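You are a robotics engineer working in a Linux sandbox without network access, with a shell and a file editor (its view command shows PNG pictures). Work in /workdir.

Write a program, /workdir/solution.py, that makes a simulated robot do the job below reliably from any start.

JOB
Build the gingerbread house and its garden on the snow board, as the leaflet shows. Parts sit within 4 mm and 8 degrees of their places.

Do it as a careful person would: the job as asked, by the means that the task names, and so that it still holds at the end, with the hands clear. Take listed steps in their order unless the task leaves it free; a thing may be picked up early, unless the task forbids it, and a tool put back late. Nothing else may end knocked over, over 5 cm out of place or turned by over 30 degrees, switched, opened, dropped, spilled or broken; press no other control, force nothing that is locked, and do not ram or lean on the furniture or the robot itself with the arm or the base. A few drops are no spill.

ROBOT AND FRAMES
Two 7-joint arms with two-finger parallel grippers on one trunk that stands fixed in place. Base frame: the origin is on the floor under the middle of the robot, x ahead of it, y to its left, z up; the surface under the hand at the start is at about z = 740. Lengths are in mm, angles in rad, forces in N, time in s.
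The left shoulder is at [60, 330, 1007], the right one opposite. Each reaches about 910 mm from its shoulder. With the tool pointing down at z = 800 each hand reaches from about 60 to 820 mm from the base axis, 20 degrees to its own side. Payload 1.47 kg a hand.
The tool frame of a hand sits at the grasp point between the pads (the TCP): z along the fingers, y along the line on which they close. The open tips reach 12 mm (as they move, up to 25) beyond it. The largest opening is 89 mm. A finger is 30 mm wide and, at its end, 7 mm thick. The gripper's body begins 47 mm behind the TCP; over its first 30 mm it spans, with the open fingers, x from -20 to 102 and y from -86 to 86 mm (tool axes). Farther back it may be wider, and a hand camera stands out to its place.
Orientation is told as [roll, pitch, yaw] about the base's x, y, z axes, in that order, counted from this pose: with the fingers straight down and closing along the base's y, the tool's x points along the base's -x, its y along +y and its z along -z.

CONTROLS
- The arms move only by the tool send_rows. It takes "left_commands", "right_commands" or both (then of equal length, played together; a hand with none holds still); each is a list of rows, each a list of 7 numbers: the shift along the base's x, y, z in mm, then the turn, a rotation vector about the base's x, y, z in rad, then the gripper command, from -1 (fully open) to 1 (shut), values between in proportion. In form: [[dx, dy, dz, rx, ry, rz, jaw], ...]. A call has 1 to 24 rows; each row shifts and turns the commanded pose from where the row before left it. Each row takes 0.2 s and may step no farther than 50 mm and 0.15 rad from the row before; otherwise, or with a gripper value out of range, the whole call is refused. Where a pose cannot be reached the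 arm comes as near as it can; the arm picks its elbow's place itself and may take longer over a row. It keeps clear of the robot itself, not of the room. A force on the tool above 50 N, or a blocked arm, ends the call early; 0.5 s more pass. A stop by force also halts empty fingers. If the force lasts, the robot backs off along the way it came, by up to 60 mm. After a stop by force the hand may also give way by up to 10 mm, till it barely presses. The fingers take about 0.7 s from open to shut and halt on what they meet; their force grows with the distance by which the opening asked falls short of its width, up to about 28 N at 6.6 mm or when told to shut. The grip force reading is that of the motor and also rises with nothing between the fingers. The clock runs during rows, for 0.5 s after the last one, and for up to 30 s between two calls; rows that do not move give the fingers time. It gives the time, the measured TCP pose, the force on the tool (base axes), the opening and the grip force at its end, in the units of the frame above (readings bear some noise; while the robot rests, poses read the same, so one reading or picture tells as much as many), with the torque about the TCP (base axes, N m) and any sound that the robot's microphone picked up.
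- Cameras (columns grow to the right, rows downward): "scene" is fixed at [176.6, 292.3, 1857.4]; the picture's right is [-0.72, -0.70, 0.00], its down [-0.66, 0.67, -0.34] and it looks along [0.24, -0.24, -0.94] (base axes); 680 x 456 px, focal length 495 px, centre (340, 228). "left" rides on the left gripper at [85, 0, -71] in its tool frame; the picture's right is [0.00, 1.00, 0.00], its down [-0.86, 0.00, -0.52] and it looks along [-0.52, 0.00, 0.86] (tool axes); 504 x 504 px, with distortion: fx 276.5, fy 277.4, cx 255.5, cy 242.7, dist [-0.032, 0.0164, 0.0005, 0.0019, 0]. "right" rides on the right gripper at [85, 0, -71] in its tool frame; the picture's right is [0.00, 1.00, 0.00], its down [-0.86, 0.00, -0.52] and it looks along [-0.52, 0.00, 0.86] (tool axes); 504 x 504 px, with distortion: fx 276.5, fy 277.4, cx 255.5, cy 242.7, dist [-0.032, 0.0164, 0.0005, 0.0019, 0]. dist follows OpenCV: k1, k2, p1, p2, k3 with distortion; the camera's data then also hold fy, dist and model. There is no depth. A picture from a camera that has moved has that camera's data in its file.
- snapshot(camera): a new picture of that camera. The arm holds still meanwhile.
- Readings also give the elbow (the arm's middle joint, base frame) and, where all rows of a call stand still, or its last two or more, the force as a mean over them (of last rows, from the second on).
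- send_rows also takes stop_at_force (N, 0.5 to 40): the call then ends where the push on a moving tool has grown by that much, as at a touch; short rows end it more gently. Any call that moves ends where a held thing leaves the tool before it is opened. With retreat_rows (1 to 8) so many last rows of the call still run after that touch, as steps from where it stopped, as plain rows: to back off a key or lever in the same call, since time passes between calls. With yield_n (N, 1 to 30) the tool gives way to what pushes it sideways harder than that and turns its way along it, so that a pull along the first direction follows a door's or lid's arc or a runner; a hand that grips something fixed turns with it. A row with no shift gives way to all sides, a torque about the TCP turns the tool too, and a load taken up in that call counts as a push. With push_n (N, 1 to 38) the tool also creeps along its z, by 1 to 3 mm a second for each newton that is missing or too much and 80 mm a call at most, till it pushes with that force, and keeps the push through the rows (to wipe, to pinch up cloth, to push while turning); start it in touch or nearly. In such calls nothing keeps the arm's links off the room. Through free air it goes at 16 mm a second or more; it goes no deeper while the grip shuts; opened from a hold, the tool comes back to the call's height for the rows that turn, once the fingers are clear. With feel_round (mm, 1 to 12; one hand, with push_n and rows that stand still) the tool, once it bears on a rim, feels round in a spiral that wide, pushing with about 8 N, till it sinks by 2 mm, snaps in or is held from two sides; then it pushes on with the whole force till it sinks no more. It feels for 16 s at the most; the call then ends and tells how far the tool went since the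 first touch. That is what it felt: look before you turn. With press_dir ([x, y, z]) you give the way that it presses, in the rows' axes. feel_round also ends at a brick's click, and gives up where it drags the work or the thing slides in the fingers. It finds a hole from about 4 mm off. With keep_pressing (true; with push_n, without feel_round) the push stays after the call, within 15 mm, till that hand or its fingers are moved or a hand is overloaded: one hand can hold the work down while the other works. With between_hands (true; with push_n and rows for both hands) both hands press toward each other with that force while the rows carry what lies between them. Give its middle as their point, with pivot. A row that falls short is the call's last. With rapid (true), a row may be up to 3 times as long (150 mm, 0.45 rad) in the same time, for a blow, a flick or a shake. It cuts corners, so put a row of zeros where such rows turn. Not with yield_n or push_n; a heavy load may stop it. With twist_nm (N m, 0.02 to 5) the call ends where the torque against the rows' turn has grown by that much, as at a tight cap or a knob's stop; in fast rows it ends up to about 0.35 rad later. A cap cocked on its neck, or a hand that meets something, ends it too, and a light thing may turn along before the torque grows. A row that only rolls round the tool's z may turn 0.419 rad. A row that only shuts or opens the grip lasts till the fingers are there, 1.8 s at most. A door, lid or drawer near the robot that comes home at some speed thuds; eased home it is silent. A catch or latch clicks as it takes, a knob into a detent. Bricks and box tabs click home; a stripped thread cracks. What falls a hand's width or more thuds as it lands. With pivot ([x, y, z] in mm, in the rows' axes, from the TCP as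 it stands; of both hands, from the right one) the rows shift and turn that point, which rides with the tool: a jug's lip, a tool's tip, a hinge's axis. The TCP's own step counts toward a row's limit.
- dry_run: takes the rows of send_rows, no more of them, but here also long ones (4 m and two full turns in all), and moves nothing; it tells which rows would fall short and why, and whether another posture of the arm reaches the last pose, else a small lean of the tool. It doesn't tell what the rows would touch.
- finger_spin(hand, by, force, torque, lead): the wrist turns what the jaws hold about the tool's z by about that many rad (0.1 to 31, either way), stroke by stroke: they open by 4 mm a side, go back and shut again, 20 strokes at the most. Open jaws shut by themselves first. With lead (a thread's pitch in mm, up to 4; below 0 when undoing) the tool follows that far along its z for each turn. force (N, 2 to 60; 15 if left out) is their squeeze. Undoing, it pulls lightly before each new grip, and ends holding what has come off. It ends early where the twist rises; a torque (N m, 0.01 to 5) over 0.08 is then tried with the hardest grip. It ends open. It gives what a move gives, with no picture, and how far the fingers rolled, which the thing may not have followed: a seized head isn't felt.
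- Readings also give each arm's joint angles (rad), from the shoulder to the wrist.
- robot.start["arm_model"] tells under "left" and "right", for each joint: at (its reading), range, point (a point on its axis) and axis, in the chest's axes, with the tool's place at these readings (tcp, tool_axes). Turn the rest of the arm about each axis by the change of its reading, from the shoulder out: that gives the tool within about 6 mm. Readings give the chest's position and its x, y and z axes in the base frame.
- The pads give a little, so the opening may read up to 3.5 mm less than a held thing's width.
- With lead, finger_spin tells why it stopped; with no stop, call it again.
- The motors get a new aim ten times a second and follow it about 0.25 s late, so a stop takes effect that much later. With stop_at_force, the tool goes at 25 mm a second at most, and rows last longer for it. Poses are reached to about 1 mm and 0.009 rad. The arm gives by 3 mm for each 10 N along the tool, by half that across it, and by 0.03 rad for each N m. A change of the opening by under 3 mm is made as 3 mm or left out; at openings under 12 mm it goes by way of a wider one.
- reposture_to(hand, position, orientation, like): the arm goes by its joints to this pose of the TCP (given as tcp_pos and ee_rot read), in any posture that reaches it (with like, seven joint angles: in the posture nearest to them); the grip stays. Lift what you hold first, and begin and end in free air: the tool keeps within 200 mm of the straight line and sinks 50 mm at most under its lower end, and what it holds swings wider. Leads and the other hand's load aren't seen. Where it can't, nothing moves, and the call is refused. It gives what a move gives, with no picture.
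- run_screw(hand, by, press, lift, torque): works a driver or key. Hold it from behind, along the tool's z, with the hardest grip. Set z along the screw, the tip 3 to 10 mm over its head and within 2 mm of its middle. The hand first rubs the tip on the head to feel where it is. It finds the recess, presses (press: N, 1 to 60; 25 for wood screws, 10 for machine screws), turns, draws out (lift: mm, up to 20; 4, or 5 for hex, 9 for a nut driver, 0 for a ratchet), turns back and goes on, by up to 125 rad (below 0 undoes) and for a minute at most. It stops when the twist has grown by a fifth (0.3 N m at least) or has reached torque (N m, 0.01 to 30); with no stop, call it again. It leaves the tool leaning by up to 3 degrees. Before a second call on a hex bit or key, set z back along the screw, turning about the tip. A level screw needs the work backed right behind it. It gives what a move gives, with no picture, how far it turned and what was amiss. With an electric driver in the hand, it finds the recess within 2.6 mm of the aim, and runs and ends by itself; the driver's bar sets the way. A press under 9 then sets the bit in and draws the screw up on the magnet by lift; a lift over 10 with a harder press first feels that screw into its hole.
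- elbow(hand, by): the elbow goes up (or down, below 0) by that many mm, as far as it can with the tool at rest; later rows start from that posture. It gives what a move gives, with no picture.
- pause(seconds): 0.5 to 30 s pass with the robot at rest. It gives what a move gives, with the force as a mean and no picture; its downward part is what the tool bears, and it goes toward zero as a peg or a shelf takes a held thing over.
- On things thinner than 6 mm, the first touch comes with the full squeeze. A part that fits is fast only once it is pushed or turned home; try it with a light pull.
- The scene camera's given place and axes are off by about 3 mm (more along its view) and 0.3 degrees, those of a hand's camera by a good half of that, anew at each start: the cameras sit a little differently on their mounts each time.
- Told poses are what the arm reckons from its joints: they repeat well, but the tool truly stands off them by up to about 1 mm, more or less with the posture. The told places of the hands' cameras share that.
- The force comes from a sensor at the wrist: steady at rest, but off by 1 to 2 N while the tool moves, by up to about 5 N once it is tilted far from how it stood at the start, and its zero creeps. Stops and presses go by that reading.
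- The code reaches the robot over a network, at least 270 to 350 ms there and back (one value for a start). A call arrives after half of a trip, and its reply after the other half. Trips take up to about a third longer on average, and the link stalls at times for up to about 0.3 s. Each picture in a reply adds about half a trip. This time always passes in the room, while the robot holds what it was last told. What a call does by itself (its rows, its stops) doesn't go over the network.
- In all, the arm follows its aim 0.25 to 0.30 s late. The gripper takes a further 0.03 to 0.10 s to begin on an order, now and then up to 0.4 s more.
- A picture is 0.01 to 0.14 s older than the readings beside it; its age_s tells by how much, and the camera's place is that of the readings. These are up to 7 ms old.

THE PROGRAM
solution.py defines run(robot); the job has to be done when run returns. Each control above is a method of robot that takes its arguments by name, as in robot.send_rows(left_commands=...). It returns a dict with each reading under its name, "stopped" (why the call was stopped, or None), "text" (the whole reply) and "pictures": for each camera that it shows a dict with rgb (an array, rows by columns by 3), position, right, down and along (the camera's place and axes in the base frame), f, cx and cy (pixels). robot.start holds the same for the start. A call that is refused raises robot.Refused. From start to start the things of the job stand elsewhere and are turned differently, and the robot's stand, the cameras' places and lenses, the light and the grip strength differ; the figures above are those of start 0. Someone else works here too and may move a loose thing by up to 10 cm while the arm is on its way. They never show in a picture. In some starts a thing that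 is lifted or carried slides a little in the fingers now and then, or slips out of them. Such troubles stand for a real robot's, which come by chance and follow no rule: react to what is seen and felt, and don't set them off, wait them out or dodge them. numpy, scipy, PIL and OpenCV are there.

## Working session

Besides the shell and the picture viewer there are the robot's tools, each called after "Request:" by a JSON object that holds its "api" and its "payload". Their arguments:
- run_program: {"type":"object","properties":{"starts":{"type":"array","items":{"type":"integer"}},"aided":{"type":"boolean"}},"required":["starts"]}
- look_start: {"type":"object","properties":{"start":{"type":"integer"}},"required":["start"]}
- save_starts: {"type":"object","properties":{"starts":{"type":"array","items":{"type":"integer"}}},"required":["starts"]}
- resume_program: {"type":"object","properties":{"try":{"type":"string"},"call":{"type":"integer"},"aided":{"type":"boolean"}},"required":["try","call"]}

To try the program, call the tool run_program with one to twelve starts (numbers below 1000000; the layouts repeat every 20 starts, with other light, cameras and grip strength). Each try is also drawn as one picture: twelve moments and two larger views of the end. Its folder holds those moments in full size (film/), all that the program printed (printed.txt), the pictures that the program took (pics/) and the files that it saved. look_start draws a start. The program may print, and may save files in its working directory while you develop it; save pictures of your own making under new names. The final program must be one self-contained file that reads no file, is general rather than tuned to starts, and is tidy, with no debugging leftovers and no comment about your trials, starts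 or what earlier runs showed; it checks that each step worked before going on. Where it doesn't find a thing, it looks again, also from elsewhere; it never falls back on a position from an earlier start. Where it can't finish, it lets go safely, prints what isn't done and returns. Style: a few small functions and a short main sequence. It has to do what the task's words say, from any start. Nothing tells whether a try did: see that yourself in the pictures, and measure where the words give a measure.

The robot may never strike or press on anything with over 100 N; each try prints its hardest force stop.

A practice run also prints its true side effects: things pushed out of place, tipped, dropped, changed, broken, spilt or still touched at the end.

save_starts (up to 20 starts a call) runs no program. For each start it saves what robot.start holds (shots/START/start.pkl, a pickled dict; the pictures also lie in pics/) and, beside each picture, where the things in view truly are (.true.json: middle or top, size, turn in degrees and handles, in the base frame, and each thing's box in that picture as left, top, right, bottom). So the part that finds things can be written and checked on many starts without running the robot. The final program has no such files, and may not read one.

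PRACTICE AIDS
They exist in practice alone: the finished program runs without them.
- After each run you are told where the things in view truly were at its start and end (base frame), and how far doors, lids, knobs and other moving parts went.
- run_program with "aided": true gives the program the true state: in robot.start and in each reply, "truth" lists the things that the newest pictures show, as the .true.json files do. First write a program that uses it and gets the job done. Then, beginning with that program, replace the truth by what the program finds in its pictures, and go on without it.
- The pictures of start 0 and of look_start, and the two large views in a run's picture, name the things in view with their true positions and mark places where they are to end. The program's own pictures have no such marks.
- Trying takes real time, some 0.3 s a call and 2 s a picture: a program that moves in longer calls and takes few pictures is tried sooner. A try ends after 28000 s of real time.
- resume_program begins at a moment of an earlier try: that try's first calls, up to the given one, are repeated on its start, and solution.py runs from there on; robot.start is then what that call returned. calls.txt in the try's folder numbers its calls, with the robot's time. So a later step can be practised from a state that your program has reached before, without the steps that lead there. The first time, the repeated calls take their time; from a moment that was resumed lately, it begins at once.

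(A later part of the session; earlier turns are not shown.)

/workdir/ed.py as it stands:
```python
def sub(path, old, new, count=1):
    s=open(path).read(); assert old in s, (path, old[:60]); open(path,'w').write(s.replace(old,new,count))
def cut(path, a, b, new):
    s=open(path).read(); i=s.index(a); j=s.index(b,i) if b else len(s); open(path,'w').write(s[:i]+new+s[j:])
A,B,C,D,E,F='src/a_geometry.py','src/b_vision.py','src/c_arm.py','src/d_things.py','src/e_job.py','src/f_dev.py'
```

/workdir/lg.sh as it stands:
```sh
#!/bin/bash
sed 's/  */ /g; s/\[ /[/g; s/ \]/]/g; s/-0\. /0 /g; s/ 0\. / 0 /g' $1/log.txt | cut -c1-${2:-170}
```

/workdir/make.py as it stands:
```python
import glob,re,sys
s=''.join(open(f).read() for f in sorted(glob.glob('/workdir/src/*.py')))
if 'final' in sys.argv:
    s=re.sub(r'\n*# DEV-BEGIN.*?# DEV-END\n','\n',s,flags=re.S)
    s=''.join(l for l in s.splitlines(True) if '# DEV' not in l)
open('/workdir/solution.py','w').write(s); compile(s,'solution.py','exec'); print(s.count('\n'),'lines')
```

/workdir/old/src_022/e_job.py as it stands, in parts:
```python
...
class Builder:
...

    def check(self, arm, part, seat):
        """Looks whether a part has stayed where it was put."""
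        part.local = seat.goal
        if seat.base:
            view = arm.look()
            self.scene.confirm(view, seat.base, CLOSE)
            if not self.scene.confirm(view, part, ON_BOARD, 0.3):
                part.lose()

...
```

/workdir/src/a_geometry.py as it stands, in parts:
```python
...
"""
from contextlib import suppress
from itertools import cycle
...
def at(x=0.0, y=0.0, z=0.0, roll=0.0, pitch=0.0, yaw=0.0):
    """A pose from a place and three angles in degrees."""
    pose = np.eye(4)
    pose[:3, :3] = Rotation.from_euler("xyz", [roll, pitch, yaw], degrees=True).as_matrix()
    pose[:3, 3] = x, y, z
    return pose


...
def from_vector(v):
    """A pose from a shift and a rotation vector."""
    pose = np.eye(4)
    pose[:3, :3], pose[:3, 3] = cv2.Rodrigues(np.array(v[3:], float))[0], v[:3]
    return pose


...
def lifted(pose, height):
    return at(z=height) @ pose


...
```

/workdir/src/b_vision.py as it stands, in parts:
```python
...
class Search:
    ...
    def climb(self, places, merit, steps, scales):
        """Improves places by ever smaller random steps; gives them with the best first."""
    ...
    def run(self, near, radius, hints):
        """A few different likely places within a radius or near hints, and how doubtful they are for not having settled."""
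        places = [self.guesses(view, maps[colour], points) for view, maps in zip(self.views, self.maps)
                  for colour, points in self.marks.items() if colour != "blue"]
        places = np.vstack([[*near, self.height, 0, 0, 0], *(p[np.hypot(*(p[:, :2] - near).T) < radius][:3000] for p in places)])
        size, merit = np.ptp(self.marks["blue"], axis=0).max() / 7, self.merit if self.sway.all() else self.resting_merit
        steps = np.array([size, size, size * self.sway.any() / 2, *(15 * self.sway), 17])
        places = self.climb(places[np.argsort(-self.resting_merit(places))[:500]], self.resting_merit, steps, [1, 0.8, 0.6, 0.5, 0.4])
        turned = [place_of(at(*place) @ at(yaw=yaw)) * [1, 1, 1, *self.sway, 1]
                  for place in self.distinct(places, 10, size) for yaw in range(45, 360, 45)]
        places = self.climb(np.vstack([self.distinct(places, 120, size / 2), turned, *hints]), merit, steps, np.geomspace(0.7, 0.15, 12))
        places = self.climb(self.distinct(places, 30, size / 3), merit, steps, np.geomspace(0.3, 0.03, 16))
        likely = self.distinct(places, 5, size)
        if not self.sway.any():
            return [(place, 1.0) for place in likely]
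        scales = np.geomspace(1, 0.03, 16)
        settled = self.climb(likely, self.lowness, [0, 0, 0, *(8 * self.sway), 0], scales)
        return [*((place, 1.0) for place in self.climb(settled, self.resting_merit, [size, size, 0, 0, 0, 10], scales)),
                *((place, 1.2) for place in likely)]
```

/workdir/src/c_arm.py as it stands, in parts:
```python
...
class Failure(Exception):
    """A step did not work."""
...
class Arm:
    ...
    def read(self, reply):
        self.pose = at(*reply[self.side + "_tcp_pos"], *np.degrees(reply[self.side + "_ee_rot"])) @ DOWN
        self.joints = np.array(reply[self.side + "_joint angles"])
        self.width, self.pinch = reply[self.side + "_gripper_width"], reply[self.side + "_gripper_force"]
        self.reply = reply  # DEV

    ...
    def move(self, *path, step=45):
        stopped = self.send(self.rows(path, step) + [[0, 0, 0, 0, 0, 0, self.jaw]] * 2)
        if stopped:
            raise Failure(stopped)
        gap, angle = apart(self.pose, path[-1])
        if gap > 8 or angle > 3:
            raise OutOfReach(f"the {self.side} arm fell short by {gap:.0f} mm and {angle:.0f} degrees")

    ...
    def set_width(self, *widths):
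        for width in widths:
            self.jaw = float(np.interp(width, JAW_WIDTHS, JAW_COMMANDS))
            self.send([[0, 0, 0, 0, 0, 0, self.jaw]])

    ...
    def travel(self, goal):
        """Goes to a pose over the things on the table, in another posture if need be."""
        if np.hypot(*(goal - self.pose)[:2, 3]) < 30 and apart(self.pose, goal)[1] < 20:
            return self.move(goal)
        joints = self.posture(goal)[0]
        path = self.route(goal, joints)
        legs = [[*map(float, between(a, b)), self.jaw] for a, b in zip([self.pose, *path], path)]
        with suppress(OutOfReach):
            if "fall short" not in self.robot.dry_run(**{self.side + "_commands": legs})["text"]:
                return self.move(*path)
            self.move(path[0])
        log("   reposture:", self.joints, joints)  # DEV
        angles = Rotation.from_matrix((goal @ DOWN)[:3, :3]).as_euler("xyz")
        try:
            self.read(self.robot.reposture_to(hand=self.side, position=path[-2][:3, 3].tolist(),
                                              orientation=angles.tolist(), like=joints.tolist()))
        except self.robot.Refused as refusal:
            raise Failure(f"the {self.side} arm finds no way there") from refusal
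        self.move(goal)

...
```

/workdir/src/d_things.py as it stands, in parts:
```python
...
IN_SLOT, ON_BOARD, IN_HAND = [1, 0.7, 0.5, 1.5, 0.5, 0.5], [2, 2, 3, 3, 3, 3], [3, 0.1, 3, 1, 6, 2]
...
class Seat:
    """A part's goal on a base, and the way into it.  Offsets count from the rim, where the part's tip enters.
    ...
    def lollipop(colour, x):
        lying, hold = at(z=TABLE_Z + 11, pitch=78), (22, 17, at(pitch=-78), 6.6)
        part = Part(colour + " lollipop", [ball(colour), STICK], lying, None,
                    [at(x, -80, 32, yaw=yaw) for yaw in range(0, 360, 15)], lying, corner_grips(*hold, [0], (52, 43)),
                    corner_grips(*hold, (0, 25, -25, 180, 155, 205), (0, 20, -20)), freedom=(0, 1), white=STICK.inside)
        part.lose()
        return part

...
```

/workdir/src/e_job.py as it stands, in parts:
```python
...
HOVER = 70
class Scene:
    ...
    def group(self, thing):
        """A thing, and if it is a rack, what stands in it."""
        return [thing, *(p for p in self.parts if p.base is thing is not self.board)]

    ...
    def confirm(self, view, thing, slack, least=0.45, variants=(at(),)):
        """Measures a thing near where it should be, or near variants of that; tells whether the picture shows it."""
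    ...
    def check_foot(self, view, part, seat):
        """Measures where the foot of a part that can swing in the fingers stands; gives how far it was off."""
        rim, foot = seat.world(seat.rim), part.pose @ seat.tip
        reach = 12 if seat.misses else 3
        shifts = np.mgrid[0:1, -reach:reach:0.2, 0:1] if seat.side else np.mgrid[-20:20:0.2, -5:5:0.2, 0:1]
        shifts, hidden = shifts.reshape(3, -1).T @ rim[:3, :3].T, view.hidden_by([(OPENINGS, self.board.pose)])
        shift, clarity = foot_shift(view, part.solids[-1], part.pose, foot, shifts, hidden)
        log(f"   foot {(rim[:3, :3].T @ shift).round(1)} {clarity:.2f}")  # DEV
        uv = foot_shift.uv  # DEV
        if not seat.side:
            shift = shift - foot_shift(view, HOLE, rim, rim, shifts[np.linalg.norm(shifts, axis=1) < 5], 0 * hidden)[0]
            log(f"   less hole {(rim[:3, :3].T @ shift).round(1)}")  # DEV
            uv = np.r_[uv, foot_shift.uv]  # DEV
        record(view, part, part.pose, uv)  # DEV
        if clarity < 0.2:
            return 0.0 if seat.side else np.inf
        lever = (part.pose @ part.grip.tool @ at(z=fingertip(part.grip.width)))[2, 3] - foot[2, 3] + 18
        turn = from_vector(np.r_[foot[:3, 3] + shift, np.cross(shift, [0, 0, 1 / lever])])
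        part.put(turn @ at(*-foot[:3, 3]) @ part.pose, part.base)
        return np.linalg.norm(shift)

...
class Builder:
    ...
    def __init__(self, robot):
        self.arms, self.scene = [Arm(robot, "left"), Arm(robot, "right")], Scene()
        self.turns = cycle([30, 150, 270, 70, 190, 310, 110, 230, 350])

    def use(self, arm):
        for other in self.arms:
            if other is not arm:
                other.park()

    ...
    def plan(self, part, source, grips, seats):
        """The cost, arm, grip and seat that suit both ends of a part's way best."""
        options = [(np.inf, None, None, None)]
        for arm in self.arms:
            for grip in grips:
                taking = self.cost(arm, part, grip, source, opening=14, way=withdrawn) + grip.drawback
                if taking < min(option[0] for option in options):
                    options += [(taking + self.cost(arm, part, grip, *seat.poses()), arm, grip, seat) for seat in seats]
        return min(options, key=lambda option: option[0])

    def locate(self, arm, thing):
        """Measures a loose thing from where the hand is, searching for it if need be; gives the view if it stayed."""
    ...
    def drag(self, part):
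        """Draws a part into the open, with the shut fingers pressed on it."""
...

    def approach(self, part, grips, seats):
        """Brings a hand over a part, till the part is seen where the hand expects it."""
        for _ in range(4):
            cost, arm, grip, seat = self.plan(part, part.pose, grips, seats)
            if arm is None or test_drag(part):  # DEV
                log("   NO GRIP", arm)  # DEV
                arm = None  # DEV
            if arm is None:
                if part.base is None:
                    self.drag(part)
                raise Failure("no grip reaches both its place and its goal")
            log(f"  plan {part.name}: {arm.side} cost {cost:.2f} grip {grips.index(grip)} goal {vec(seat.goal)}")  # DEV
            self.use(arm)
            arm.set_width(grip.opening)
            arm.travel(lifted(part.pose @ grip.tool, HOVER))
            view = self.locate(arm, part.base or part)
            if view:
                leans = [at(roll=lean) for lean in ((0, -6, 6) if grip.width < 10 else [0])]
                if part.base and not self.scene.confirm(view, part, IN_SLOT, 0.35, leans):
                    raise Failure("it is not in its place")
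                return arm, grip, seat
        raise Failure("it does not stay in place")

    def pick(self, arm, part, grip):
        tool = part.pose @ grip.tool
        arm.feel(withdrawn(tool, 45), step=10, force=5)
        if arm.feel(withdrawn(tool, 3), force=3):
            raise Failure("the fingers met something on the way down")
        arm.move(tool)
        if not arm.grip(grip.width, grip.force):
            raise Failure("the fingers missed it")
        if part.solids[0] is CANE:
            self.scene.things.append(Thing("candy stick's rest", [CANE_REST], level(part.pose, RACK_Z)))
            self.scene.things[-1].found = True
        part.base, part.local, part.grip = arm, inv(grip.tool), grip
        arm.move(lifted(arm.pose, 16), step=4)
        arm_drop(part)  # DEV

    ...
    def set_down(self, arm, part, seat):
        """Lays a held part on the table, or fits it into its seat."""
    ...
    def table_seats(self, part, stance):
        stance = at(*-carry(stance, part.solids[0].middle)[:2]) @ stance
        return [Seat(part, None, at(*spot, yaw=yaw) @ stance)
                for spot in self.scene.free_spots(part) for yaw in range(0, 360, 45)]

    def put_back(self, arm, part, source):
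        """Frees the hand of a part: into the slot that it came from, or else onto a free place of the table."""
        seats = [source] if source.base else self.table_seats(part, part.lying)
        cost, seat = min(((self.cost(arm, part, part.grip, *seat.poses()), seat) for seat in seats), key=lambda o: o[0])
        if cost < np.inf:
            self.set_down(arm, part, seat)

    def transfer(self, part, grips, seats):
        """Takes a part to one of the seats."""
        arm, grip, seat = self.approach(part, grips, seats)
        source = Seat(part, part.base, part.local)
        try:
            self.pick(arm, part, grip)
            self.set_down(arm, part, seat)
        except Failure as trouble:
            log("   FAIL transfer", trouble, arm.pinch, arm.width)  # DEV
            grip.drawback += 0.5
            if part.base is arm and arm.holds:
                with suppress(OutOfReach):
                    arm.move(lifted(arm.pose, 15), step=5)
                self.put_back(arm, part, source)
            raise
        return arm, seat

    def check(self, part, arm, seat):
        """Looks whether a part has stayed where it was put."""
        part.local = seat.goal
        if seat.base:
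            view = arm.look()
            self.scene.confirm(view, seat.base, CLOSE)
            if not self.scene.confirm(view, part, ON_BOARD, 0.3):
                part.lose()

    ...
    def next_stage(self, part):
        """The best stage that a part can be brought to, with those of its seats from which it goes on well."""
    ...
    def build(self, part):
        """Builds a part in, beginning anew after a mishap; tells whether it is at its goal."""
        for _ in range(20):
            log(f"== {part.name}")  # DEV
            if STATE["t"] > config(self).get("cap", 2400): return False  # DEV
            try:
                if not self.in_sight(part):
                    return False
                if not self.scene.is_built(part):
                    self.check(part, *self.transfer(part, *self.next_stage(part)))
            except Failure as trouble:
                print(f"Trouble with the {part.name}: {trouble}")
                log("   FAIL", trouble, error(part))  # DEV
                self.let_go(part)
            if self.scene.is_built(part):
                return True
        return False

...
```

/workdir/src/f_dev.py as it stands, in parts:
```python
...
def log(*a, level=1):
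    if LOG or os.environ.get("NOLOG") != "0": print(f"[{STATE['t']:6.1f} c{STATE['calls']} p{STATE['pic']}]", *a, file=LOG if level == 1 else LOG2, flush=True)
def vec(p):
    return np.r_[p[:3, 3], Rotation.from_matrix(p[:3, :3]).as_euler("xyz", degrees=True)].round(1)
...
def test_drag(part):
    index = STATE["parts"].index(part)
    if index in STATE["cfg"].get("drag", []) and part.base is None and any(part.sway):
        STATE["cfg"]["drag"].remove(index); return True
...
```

View /workdir/runs/025_start182/film.png

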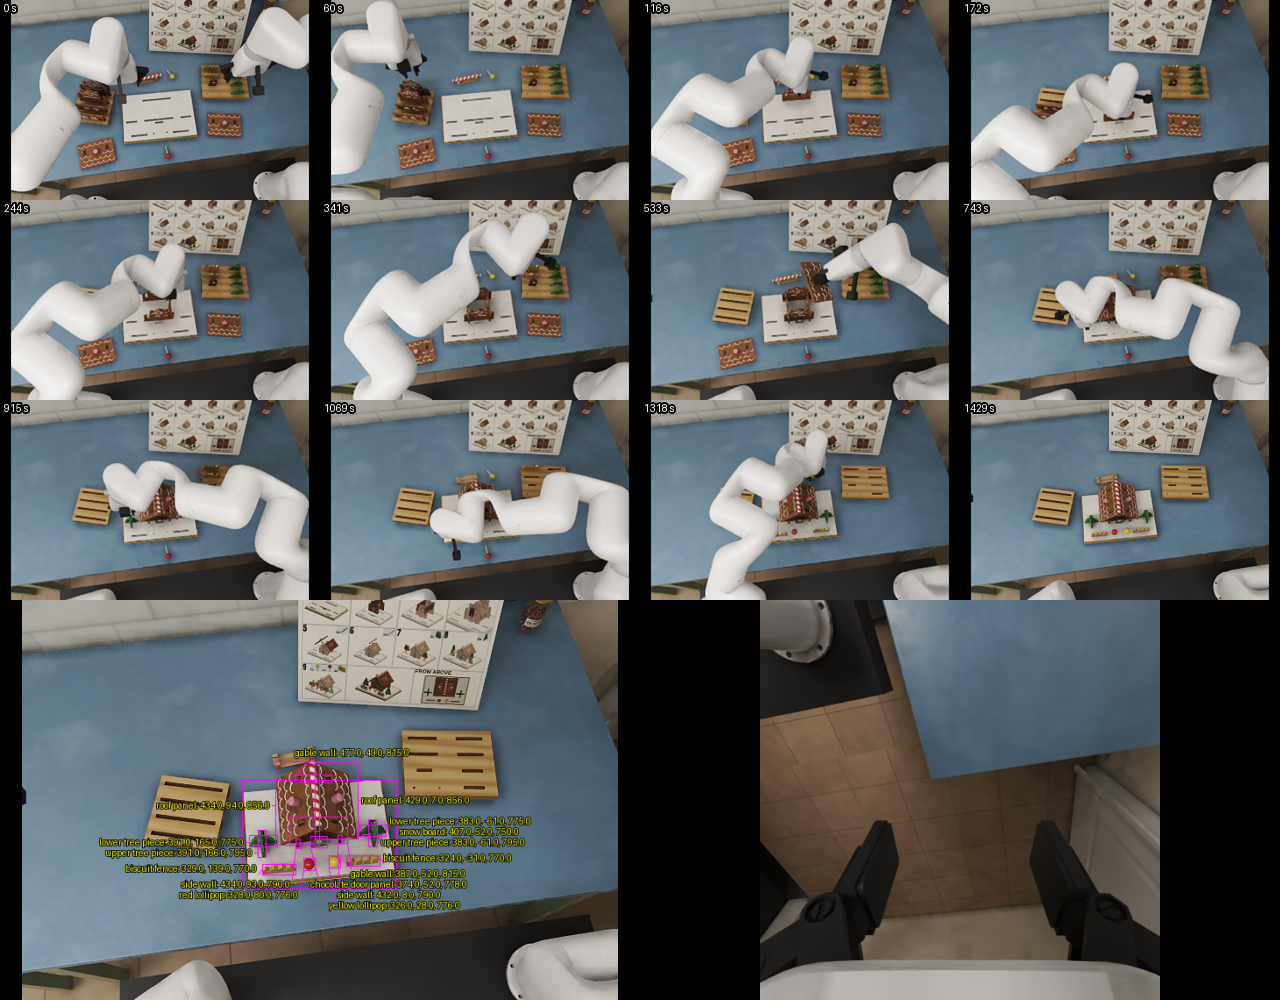

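```bash
cd /workdir; cat > t41.py <<'EOF'
import re,sys,glob
for run in sys.argv[1:]:
  for d in sorted(glob.glob(f'runs/{run}*')):
    L=open(d+'/log.txt').read()
    for m in re.finditer(r'== (red|yellow) lollipop(.*?)(?===|END)',L,flags=re.S):
        s=m.group(2)
        if 'push' not in s: continue
        g=lambda p:(re.findall(p,s) or ['-'])[-1]
        print(d[-3:],m.group(1)[0],'g',g(r'grip (\d+) goal'),'yaw',g(r'goal \[.*?([-\d.]+)\s*\]'),'gauge',g(r'gauge.*true: (\[.*?\]) yaw'),g(r'gauge.*tilt (\S+)'),'foot',g(r'less hole (\[.*?\])'),'n',s.count('touch')-1,'push',g(r'push (\[.*?\])'),'fit',g(r'lollipop d (\[.*?\])'),g(r'lollipop d.*tilt (\S+)'))
EOF
python3 t41.py 023 025 | sed 's/  */ /g; s/\[ /[/g; s/ \]/]/g'
```

```text
141 r g 1 yaw 15. gauge [0.6 0.5 0.9] 2/0 foot [0.2 -0.6 0.] n 1 push [0.3 0.4 0. 0.1 -0.3 -0.3] fit [-0.3 0.3 -0.1 1. 0.1 -0.1] 3/1
141 y g 0 yaw 60. gauge [0.6 0.1 1.5] 1/0 foot [-1. 0. 0.] n 1 push [0.1 0.7 -0.2 0.1 -0. -0.1] fit [-0.5 0.4 1.6 0.7 0. -0.1] 0/1
143 r g 0 yaw 120. gauge [0.9 0.4 0.7] 2/0 foot [0.6 -0. 0.] n 1 push [0. -0.3 -0.4 0. -0.1 -0.] fit [-0.4 -0.4 0.2 -0.8 0. -0.] 0/1
143 y g 0 yaw 60. gauge [-1.4 0.3 -0.6] 3/0 foot [-0.8 0.4 0.] n 2 push [0.4 -0. -0.6 -0.2 0. -0.1] fit [-0.2 -0.1 -0.2 0.5 -0.2 -0.1] 5/0
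145 r g 0 yaw 90. gauge [-0.7 0.3 1.1] 2/0 foot [-0.2 -0.6 -0.] n 1 push [0.5 0.3 -0.1 0.2 0.1 -0.1] fit [0.4 0.6 1.9 0.2 -0.2 0.1] 0/0
145 y g 0 yaw 60. gauge [-0.2 0.5 1.] 2/0 foot [-0.2 -1.2 -0.] n 1 push [0.2 0.2 -0. 0.2 0.3 -0.3] fit [-0. -0.5 0.7 0.2 0.1 -0.1] 3/0
146 r g 0 yaw 90. gauge [-0.4 0.4 1.3] 2/0 foot [-0.4 0.2 0.] n 1 push [-0.5 0. -0.2 0.2 -0.5 -0.] fit [-0.1 -0.1 0.2 -0.4 -0.3 0.] 5/1
146 y g 0 yaw 60. gauge [-0.2 0.8 1.3] 1/0 foot [-1.6 -0. 0.] n 1 push [0.3 -0.2 0.1 0.1 -0. 0.] fit [-0.6 -0.4 1.2 -0.1 0. -0.1] 0/0
147 r g 0 yaw 105. gauge [0.1 -0.4 0.9] 2/0 foot [0.6 0.2 -0.] n 1 push [0.6 0.2 -0.1 0.3 0.2 -0.4] fit [0.5 -1. 1.9 -0.9 0.2 0.1] 3/1
147 y g 0 yaw 60. gauge [-0.4 0.2 -0.7] 2/0 foot [-0.2 -0. 0.] n 1 push [0.5 0.2 -0.1 0.1 -0.3 -0.4] fit [-0. -0.9 0. 0.7 0. -0.2] 4/1
148 r g 1 yaw 15. gauge [-1. 0.1 1.] 2/0 foot [-0.6 -0.2 -0.] n 1 push [0.3 -0.5 -0.3 -0.1 0. -0.1] fit [-0.4 -0.1 -0.7 -0.3 -0.3 0.1] 4/0
148 y g 0 yaw 45. gauge [-2. 0. 0.9] 2/0 foot [-1. 0.6 -0.] n 1 push [0.4 -0.1 -0. 0. -0.2 0.] fit [-0.7 -0.4 -1.3 -0.1 -0.2 0.1] 6/0
151 r g 1 yaw 15. gauge [-0.2 -0.4 1.5] 2/0 foot [0.8 -0. -0.] n 1 push [-0.1 -0.1 -0.1 -0.1 -0.4 -0.] fit [-0.2 2.3 -0.2 -1.7 0.7 0.1] 6/2
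151 y g 1 yaw 165. gauge [-0.1 0.2 1.7] 1/0 foot [0.8 -0.2 -0.] n 1 push [0.3 0.1 -0.4 0.1 -0.1 -0.3] fit [-0.4 0.2 -0.2 -0.9 -0.1 0.] 0/1
154 r g 0 yaw 105. gauge [-2.4 0.2 2.2] 2/0 foot [-1.8 0.2 0.] n 1 push [0.4 0.3 -0.1 -0.2 -0.4 -0.4] fit [0. -0.3 0.1 -1.2 0.2 0.1] 4/1
154 y g 0 yaw 60. gauge [-0.1 0.2 1.6] 1/0 foot [-1.4 0.2 -0.] n 1 push [0.1 0.3 0.2 0.3 0.4 0.] fit [-0.4 0.2 0.8 0.5 -0. 0.1] 0/1
157 r g 0 yaw 120. gauge [-0.4 0.4 0.5] 1/0 foot [-1.8 0.4 0.] n 1 push [0.1 0.2 -0.2 -0. 0.1 -0.1] fit [0. -0. 0.9 -0.4 -0.1 0.1] 1/0
157 y g 0 yaw 45. gauge [1.3 -0.5 1.1] 2/0 foot [0.8 0.4 -0.] n 1 push [0. -0.4 -0. 0.2 0. 0.1] fit [0.9 0. 2.9 0.6 0.4 0.3] 6/1
172 r g 1 yaw 105. gauge [-1.2 -0. 2.3] 2/0 foot [-1.8 -0.2 0.] n 1 push [0.5 0.4 0.1 -0. -0. 0.] fit [-0.2 0. 0.2 0.2 0. 0.] 4/0
172 y g 0 yaw 90. gauge [3. 0.7 1.5] 7/0 foot [4.8 1. -0.] n 1 push [0.6 -0.5 -0.3 -0. -0.1 0.1] fit [0.2 0.7 1.2 -0.4 -0.2 -0.1] 0/0
173 r g 0 yaw 120. gauge [-0.2 0.1 0.7] 2/0 foot [0.4 -0.2 0.] n 1 push [0.1 -0.3 -0.1 0.2 -0.1 -0.1] fit [-0.8 0.1 0.3 -1. 0.1 -0.] 2/1
173 y g 1 yaw 165. gauge [-1.9 0.9 -1.7] 1/0 foot [-1. 0.6 0.] n 6 push [0.8 -0.4 -0.1 -0.1 -0. -0.] fit [-0.6 -1.9 -0.3 0.9 0.1 -0.1] 5/1
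174 r g 0 yaw 105. gauge [0.7 -0.6 1.9] 1/0 foot [0.6 0.2 -0.] n 1 push [0.6 -0. -0.3 -0.1 -0. 0.3] fit [0.1 0.1 0.3 0.4 0.1 -0.] 0/0
174 y g 0 yaw 60. gauge [-1.3 -0.3 1.2] 0/0 foot [-2.2 -0. 0.] n 1 push [0.2 0.3 -0.1 -0.1 -0.2 -0.] fit [-0.9 0.7 -1.7 0. 0.3 -0.] 6/0
175 r g 0 yaw 120. gauge [-0.7 0.1 1.] 0/0 foot [-1. 0.2 0.] n 1 push [0.3 -0.8 -0.3 0.3 -0.1 0.1] fit [-0.2 1. 1.6 -1.3 -0.1 0.] 2/1
175 y g 0 yaw 60. gauge [-2.7 -0.1 1.2] 2/0 foot [-1.4 -0.8 -0.] n 6 push [0.6 -0.2 0.3 -0.2 -0.1 -0.1] fit [-0.3 0.9 -0.4 0.2 0.1 0.] 5/0
176 r g 0 yaw 105. gauge [-0.6 0.7 0.3] 2/0 foot [0.4 0.4 0.] n 1 push [0.3 0.4 -0.2 0. -0.3 -0.] fit [-0.1 0.2 0.8 -0.9 -0. 0.2] 1/1
177 r g 1 yaw 135. gauge [-0.9 0.4 -1.] 1/0 foot [-2. 0.6 -0.] n 1 push [-0.2 0.4 0.2 0.1 -0.1 -0.] fit [-0.5 -0.1 0.6 0.6 0.1 0.] 0/1
177 y g 0 yaw 45. gauge [-0.9 -0. 0.4] 0/0 foot [-1. 0.4 0.] n 1 push [0.2 -0.5 -0. 0.2 0. 0.1] fit [0.1 1.4 1.9 -1.3 0.3 0.2] 5/2
178 r g 0 yaw 105. gauge [-0.2 -0.3 1.] 0/0 foot [-1. 0. -0.] n 1 push [0.8 0.5 -0.1 0.3 -0.3 0.3] fit [0.2 0.7 0.4 2.6 0.2 -0.1] 0/3
178 y g 0 yaw 60. gauge [-0.2 0.4 0.7] 1/1 foot [-0.6 -0.4 0.] n 1 push [-0.1 0.6 -0. 0.1 -0.3 0.1] fit [0.5 0.7 1.3 -1. -0.1 -0.] 3/1
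179 r g 1 yaw 15. gauge [-0.2 -0. 0.2] 4/0 foot [2.6 0.6 0.] n 1 push [-0.2 0.3 0. -0. -0.2 -0.4] fit [-0.3 -0.1 1. 0.4 0.2 0.2] 0/1
179 y g 1 yaw 60. gauge [-2. 0.1 -0.4] 3/0 foot [-1. -0.4 -0.] n 3 push [0.5 -0.1 0.2 -0.1 -0.2 0.1] fit [-0.3 0.6 -0.5 0.4 0. -0.] 6/0
180 r g 1 yaw 105. gauge [-1.2 0.5 -0.4] 0/0 foot [-2. 0.6 0.] n 1 push [0.5 0.3 -0.1 0.1 -0.1 -0.] fit [-0.2 -0.3 0.6 -0.5 -0.1 -0.1] 0/1
180 y g 0 yaw 60. gauge [-1.6 0. 1.9] 2/0 foot [-2.4 0.6 0.] n 1 push [0.2 0.1 -0.2 -0.1 0.2 -0.3] fit [-0.3 -0.1 -0. 0. 0.1 -0.] 5/0
181 r g 0 yaw 90. gauge [-0.6 -0.4 0.4] 2/0 foot [0. -0.8 0.] n 1 push [0.6 -0.1 0.1 0.4 -0. -0.3] fit [0. 0.1 0.7 -2.1 -0. 0.1] 0/2
181 y g 1 yaw 60. gauge [0.9 -0.7 0.9] 7/0 foot [-3.6 0. -0.] n 1 push [0.3 -0.2 -0.1 0.3 -0.3 -0.2] fit [0.5 -0.7 2.5 0.9 0.2 0.] 6/1
182 r g 1 yaw 135. gauge [-0.9 -0. 0.1] 2/0 foot [-0.2 0.6 0.] n 1 push [-0.1 -0.3 -0. -0.1 -0.1 -0.2] fit [-0.8 -0.7 -1.4 -0.3 -0. -0.] 5/1
182 y g 1 yaw 90. gauge [-0.4 -0.3 0.4] 1/0 foot [-1. 0.8 0.] n 1 push [0.1 0.1 -0. -0. 0. 0.1] fit [-0.5 0.7 0. -0.7 0.5 -0.1] 5/1
183 r g 1 yaw 135. gauge [-0.6 0.6 -1.] 1/1 foot [0.4 1. -0.] n 2 push [-0.2 -0.3 -0.2 0.3 -0.4 0.4] fit [-0.4 0.1 0.5 -0.4 0.1 -0.] 0/0
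183 y g 1 yaw 60. gauge [0.8 -0.3 0.8] 2/0 foot [0. -1. 0.] n 5 push [1.9 0.1 -0.1 0. 0.1 -0.] fit [-0.3 0.5 1.3 -0.2 -0.3 -0.2] 0/0
```

```bash
cd /workdir; cat t38.py; python3 t38.py 2>&1 | cut -c1-150 | tail -45
```

```text
import glob,re
for d in sorted(glob.glob('runs/02*')):
    try: L=open(d+'/log.txt').read().split('\n')
    except: continue
    part='?';prev=''
    for i,l in enumerate(L):
        if '== ' in l: part=l.split('== ')[1]
        if 'left the tool' in l and 'STOP' in l:
            f=[m for m in L[i:i+6] if 'true:' in m]; g=[m for m in L[i:i+14] if 'found' in m]
            print(d[5:],part.ljust(15),re.search(r'row \d+',l)[0].ljust(7),'after:',' '.join(prev.split(']',1)[1].split()[:2]).ljust(12),'thud' if any('thud' in m for m in L[i:i+2]) else '    ',re.sub(r'\s+',' ',g[0].split('found')[1].split('[',1)[1])[:90] if g else '')
        if l.strip() and 'STOP' not in l and 'TEXT' not in l: prev=l
020_start100 gable           row 9   after: grip 0.8     thud 
020_start101 gable           row 7   after: grip 1.5     thud 
020_start101 red lollipop    row 4   after: grip 2.2          
020_start106 gable           row 16  after: grip 0.8          
020_start106 roof panel      row 5   after: grip 1.5     thud 
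020_start111 roof panel      row 8   after: FAIL transfer      
021_start110 roof panel      row 4   after: grip 1.5          417.9 391. 740.2 -0.1 -0.1 6. ] 0.62 true: [ 1.2 0.8 -0.2] yaw 0 tilt 0/0
021_start119 roof panel      row 6   after: grip 1.5     thud  319.6 -318. 740.1 -0.2 0. -2.6] 0.73 true: [ 0.4 -1. -0.1] yaw -0 tilt 0/0
022_start130 door            row 16  after: grip 0.8     thud  427.6 25.2 776.1 -112.9 -85.9 19.5] 0.31 true: [0.9 1.5 1. ] yaw -3 tilt 90/92
023_start140 candy stick     row 4   after: grip 0.8           592.4 169.4 763.3 -0. 0. -107.1] 0.41 true: -
023_start140 candy stick     row 4   after: grip 2.2           591.7 168.3 763.3 -0. 0. -107.5] 0.43 true: -
023_start142 door            row 3   after: hand door         413. 21.2 777.3 106.3 14.4 176.8] 0.27 true: [ 39.7 12. -13.1] yaw -89 tilt 64/106
023_start143 gable           row 3   after: hand gable        472.9 -10.4 760.2 90.2 0. -88.3] 0.67 true: [ 0.6 3.1 -0.3] yaw 0 tilt 90/90
023_start144 side wall       row 5   after: grip 1.5          529.3 420.3 759.8 90.1 -0. 68.8] 0.65 true: [ 1.3 3.3 -0.8] yaw 0 tilt 90/90
023_start144 side wall       row 6   after: grip 1.5          325.5 -39.5 747.5 84.9 -10.3 21.8] 0.61 true: [1.4 4.6 1.2] yaw 0 tilt 90/85
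023_start144 door            row 3   after: hand door         429.8 99.4 759.6 -2.1 1.2 -83.1] 0.16 true: [1.5 4.8 0.7] yaw 1 tilt 9/2
023_start147 gable           row 5   after: grip 0.8          563.1 299.1 761.4 88.8 -0.5 105.2] 0.50 true: [0.3 0.1 0.1] yaw -0 tilt 90/89
023_start147 gable           row 5   after: grip 0.8           645.8 384.7 755.5 93.7 -7.4 -172.3] 0.75 true: [0.2 0.8 0.8] yaw 0 tilt 95/94
023_start154 red lollipop    row 7   after: grip 2.2           631.2 -367.9 748.6 0. 79.6 -90.8] 0.76 true: [-2.3 0.6 0.8] yaw -82 tilt 78/80
023_start157 red lollipop    row 12  after: grip 1.5     thud  501.5 -185. 750.5 0. 77.5 -108.1] 0.76 true: [-1.2 0.2 -0.5] yaw 78 tilt 79/77
024_start167 gable           row 14  after: grip 0.8     thud 531.1 42. 758.6 90.1 -0. -75.5] 0.73 true: [ 0.4 4.5 -0.9] yaw -1 tilt 90/90
024_start167 upper tree      row 8   after: grip 0.8     thud  508.4 -332.3 759.5 90. -0.1 -92.1] 0.61 true: [ 0.9 1.5 -2.6] yaw 1 tilt 90/90
024_start168 gable           row 11  after: grip 0.8          472.5 95.9 757.2 47.3 -2. -82.7] 0.44 true: [1.1 1.4 3.2] yaw -0 tilt 48/47
024_start168 yellow lollipop row 24  after: grip 1.5     thud 590.2 94.3 750.9 0. 79.8 37.1] 0.66 true: [-2.1 -0.2 -0.1] yaw -71 tilt 86/80
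024_start169 side wall       row 5   after: grip 1.5          670. 282.9 760.4 89.9 0. 108.8] 0.46 true: [-0.1 2.6 1.6] yaw 0 tilt 90/90
024_start169 side wall       row 24  after: grip 0.8     thud  426.8 -453.3 740.5 90. 0. 178.8] 1.08 true: [0.5 2.5 0.3] yaw 0 tilt 90/90
024_start169 roof panel      row 4   after: grip 2.2           453.8 -306. 739.4 -0.2 0. 143.3] 0.96 true: [-0.2 -0.2 0.6] yaw -0 tilt 0/0
024_start171 roof panel      row 1   after: grip 1.5           322.3 -140.9 739.1 -0.2 0.1 -89.2] 0.88 true: [-0.9 -0.3 0.9] yaw 0 tilt 0/0
025_start175 lower tree      row 11  after: grip 0.8     thud  507.6 -251.4 744. 90.1 -0.1 -92. ] 0.50 true: [-0.5 -0.9 -1.9] yaw -0 tilt 90/90
```

```bash
cd /workdir; cat > tmp/e2.py <<'EOF'
import sys; sys.path.insert(0,'/workdir')
from ed import *
sub(A,'from contextlib import suppress','from collections import Counter\nfrom contextlib import suppress')
sub(B,'''        settled = self.climb(likely, self.lowness, [0, 0, 0, *(8 * self.sway), 0], scales)
''','''        settled = self.climb(likely, self.lowness, [0, 0, 0, *(8 * self.sway), 0], scales)
        settled[:, 3:5] *= np.abs(settled[:, 3:5]) > 3
''')
sub(E,'''        turn = from_vector(np.r_[foot[:3, 3] + shift, np.cross(shift, [0, 0, 1 / lever])])
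''','''        swing = shift if seat.side else shift * (1 - 1.5 / max(np.linalg.norm(shift), 1.5))
        turn = from_vector(np.r_[foot[:3, 3] + shift, np.cross(swing, [0, 0, 1 / lever])])
''')
sub(E,'''        """Measures where the foot of a part that can swing in the fingers stands; gives how far it was off."""''',
'''        """Measures where the foot of a part that can swing in the fingers stands; gives how far it was off.

        A little of that is no swing for a lollipop, but comes of where its ball sits between the pads.
        """''')
sub(E,'''        self.turns = cycle([30, 150, 270, 70, 190, 310, 110, 230, 350])
''','''        self.turns, self.setbacks = cycle([30, 150, 270, 70, 190, 310, 110, 230, 350]), Counter()
''')
sub(E,'''                taking = self.cost(arm, part, grip, source, opening=14, way=withdrawn) + grip.drawback
''','''                taking = self.cost(arm, part, grip, source, opening=14, way=withdrawn)
                taking += grip.drawback + self.setbacks[arm, grip]
''')
cut(E,'    def approach(self, part, grips, seats):','    def pick(','''    def approach(self, arm, part, grip):
        """Brings a hand over a part; tells whether the part is seen where the hand expects it."""
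        self.use(arm)
        arm.set_width(grip.opening)
        arm.travel(lifted(part.pose @ grip.tool, HOVER))
        view, leans = self.locate(arm, part.base or part), (0, -6, 6) if grip.width < 10 else [0]
        if view and part.base and not self.scene.confirm(view, part, IN_SLOT, 0.35, [at(roll=lean) for lean in leans]):
            raise Failure("it is not in its place")
        return bool(view)

''')
cut(E,'    def transfer(self, part, grips, seats):','    def check(','''    def transfer(self, part, grips, seats):
        """Takes a part to one of the seats, unless it turns out to have been moved."""
        cost, arm, grip, seat = self.plan(part, part.pose, grips, seats)
        if arm is None or test_drag(part):  # DEV
            log("   NO GRIP", arm)  # DEV
            arm = None  # DEV
        if arm is None:
            if part.base is None:
                self.drag(part)
            raise Failure("no grip reaches both its place and its goal")
        log(f"  plan {part.name}: {arm.side} cost {cost:.2f} grip {grips.index(grip)} goal {vec(seat.goal)}")  # DEV
        try:
            if self.approach(arm, part, grip):
                source = Seat(part, part.base, part.local)
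                self.pick(arm, part, grip)
                self.set_down(arm, part, seat)
                self.check(arm, part, seat)
        except Failure as trouble:
            log("   FAIL transfer", trouble, arm.pinch, arm.width)  # DEV
            self.setbacks[arm, grip] += 0.7
            if part.base is arm and arm.holds:
                self.put_back(arm, part, source)
            raise

''')
sub(E,'def check(self, part, arm, seat):','def check(self, arm, part, seat):')
sub(E,'self.check(part, *self.transfer(part, *self.next_stage(part)))','self.transfer(part, *self.next_stage(part))')
sub(E,'''        seats = [source] if source.base else self.table_seats(part, part.lying)
''','''        with suppress(OutOfReach):
            arm.move(lifted(arm.pose, 15), step=5)
        seats = [source] if source.base else self.table_seats(part, part.lying)
''')
EOF
python3 tmp/e2.py && python3 make.py; grep -n "drawback" src/*.py | cut -c1-150; ./lg.sh runs/025_start176 170 | awk '/== yellow/' | head -2; ./lg.sh runs/025_start176 200 | grep -A3 "plan yellow" | head -12
```

```text
1588 lines
src/d_things.py:76:    def __init__(self, width, force, tips, drawback=0.0):
src/d_things.py:77:        self.width, self.force, self.drawback = width, force, drawback
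src/d_things.py:149:def corner_grips(width, force, spot, inset, yaws, leans, drawback=1.5):
src/d_things.py:152:                 drawback + abs(lean - leans[0]) / 50 + abs(np.sin(np.radians(yaw)))) for yaw in yaws for lean in leans]
src/e_job.py:283:                taking += grip.drawback + self.setbacks[arm, grip]
[1075.3 c502 p62] == yellow lollipop
[1090.8 c509 p62] == yellow lollipop
[1075.3 c502 p62] plan yellow lollipop: left cost 4.36 grip 0 goal [27. -80. 32. 0 0. 75.]
[1090.8 c508 p62] reposture: [-0.18 -0.62 -0.33 2.17 -0.19 1.56 -0.28] [1.8 0.69 -0.35 1.71 -1.08 0.77 2.08]
[1090.8 c509 p62] FAIL the left arm finds no way there true: [-0.9 -0.2 -0.2] yaw 88 tilt 78/80
[1090.8 c509 p62] == yellow lollipop
--
[1118.1 c525 p65] plan yellow lollipop: left cost 4.40 grip 0 goal [27. -80. 32. 0 0. 75.]
[1134.0 c530 p65] reposture: [-0.18 -0.62 -0.33 2.17 -0.19 1.56 -0.28] [1.8 0.69 -0.35 1.7 -1.07 0.78 2.08]
[1134.0 c531 p65] FAIL the left arm finds no way there true: [0.4 0.3 -0.8] yaw 88 tilt 78/80
[1134.0 c531 p65] == yellow lollipop
--
[1160.0 c547 p68] plan yellow lollipop: left cost 4.28 grip 0 goal [27. -80. 32. 0 0. 75.]
[1176.4 c552 p68] reposture: [-0.18 -0.62 -0.33 2.17 -0.19 1.56 -0.28] [1.8 0.68 -0.35 1.72 -1.09 0.76 2.08]
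```

```bash
cd /workdir; ls *.png tmp/*.png 2>/dev/null | head -30; ls runs | head -8; ls runs/002*/pics | head -20
```

```text
tmp/a.png
tmp/b.png
tmp/c.png
tmp/l0.png
tmp/l1.png
tmp/l2.png
tmp/s3.png
tmp/s4.png
tmp/scenes0.png
tmp/scenes12.png
tmp/scenes18.png
tmp/scenes6.png
002_start1
003_start0
004_start0
005_start0
006_start0
007_start0
008_start0
009_start0
000_left.json
000_left.png
000_right.json
000_right.png
000_scene.json
000_scene.png
```

```bash
cd /workdir; python3 -c "
from PIL import Image
for n in ('l0','l1','l2'): print(n, Image.open(f'tmp/{n}.png').size)"; ls runs/002_start1/pics | wc -l; ls runs/003_start0/pics | head -30 | tr '\n' ' '
```

```text
l0 (1320, 1200)
l1 (1320, 1200)
l2 (1320, 1200)
6
000_left.json 000_left.png 000_right.json 000_right.png 000_scene.json 000_scene.png 003_right.json 003_right.png 006_right.json 006_right.png 008_right.json 008_right.png 010_right.json 010_right.png 013_right.json 013_right.png 015_right.json 015_right.png 018_right.json 018_right.png 020_right.json 020_right.png 023_right.json 023_right.png 025_right.json 025_right.png 027_right.json 027_right.png 030_right.json 030_right.png 
```

View /workdir/tmp/l1.png

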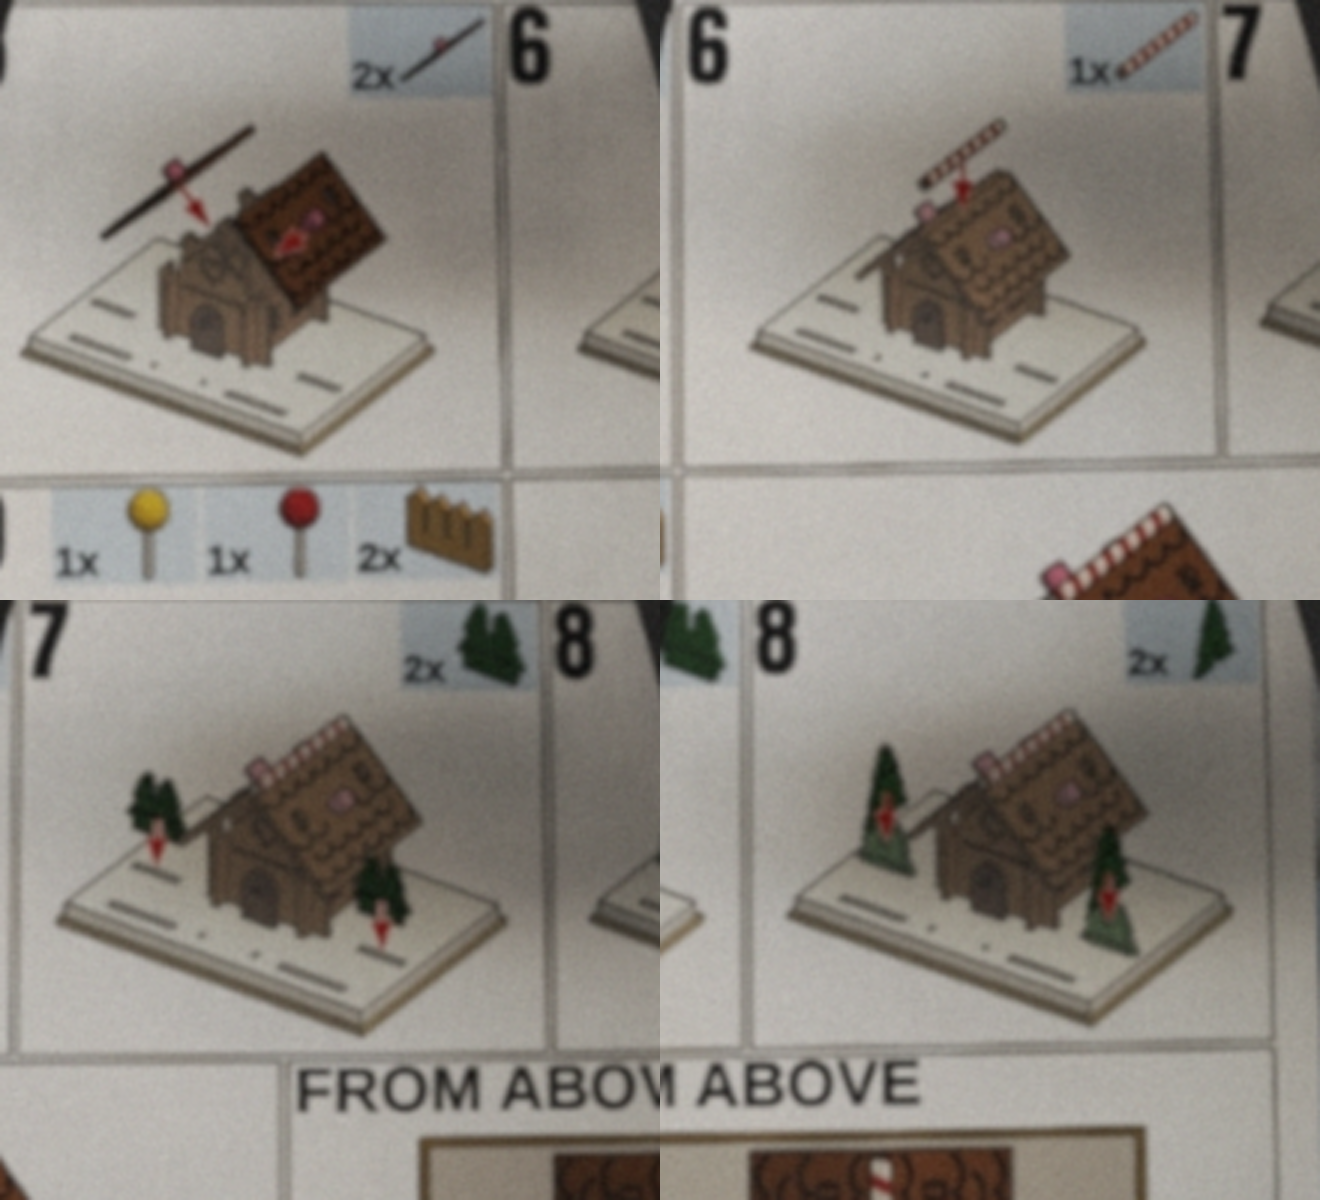

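View /workdir/tmp/l0.png

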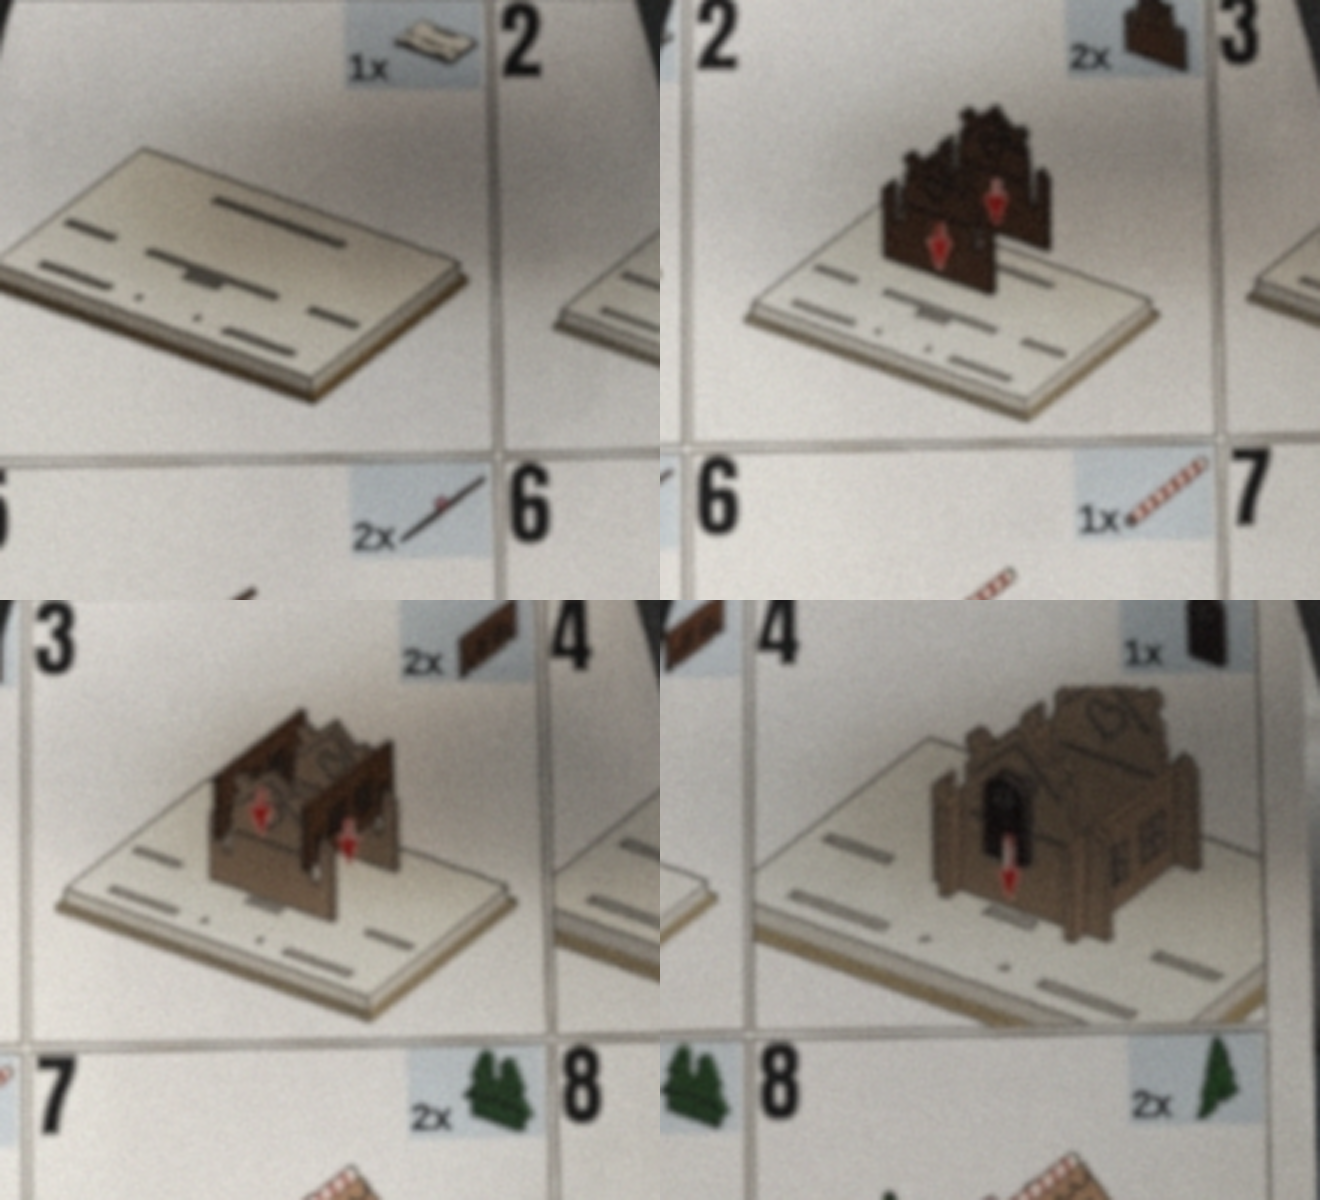

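```bash
cd /workdir; cat mv.py; for s in 172 173 174 175; do grep "fit red lollipop" runs/025_start$s/log.txt | tail -1 | cut -c1-30; done
```

```text
# python3 mv.py cols size run:pic run:pic ...
from dev import *
cols,size=int(sys.argv[1]),int(sys.argv[2]); ims=[]
for a in sys.argv[3:]:
    d,k=a.split(':'); d=glob.glob(f'runs/{d}*')[0] if '/' not in d else d
    p=load(pics(d)[int(k)-1]); im=up(p['rgb']) if p['rgb'].shape[0]==504 else p['rgb'][:,112:568].copy()
    im=cv2.resize(im,(size,size),interpolation=cv2.INTER_CUBIC); cv2.putText(im,a,(5,20),0,.6,(255,0,0),2); ims.append(im)
tile(ims,cols)
[1140.9 c535 p66]    fit red l
[1205.4 c563 p68]    fit red l
[1190.9 c534 p63]    fit red l
[1299.0 c594 p68]    fit red l
```

```bash
cd /workdir; export NOLOG=0; python3 mv.py 2 560 025_start172:66 025_start173:68 025_start174:63 025_start175:68
```

```text
(no output)
```

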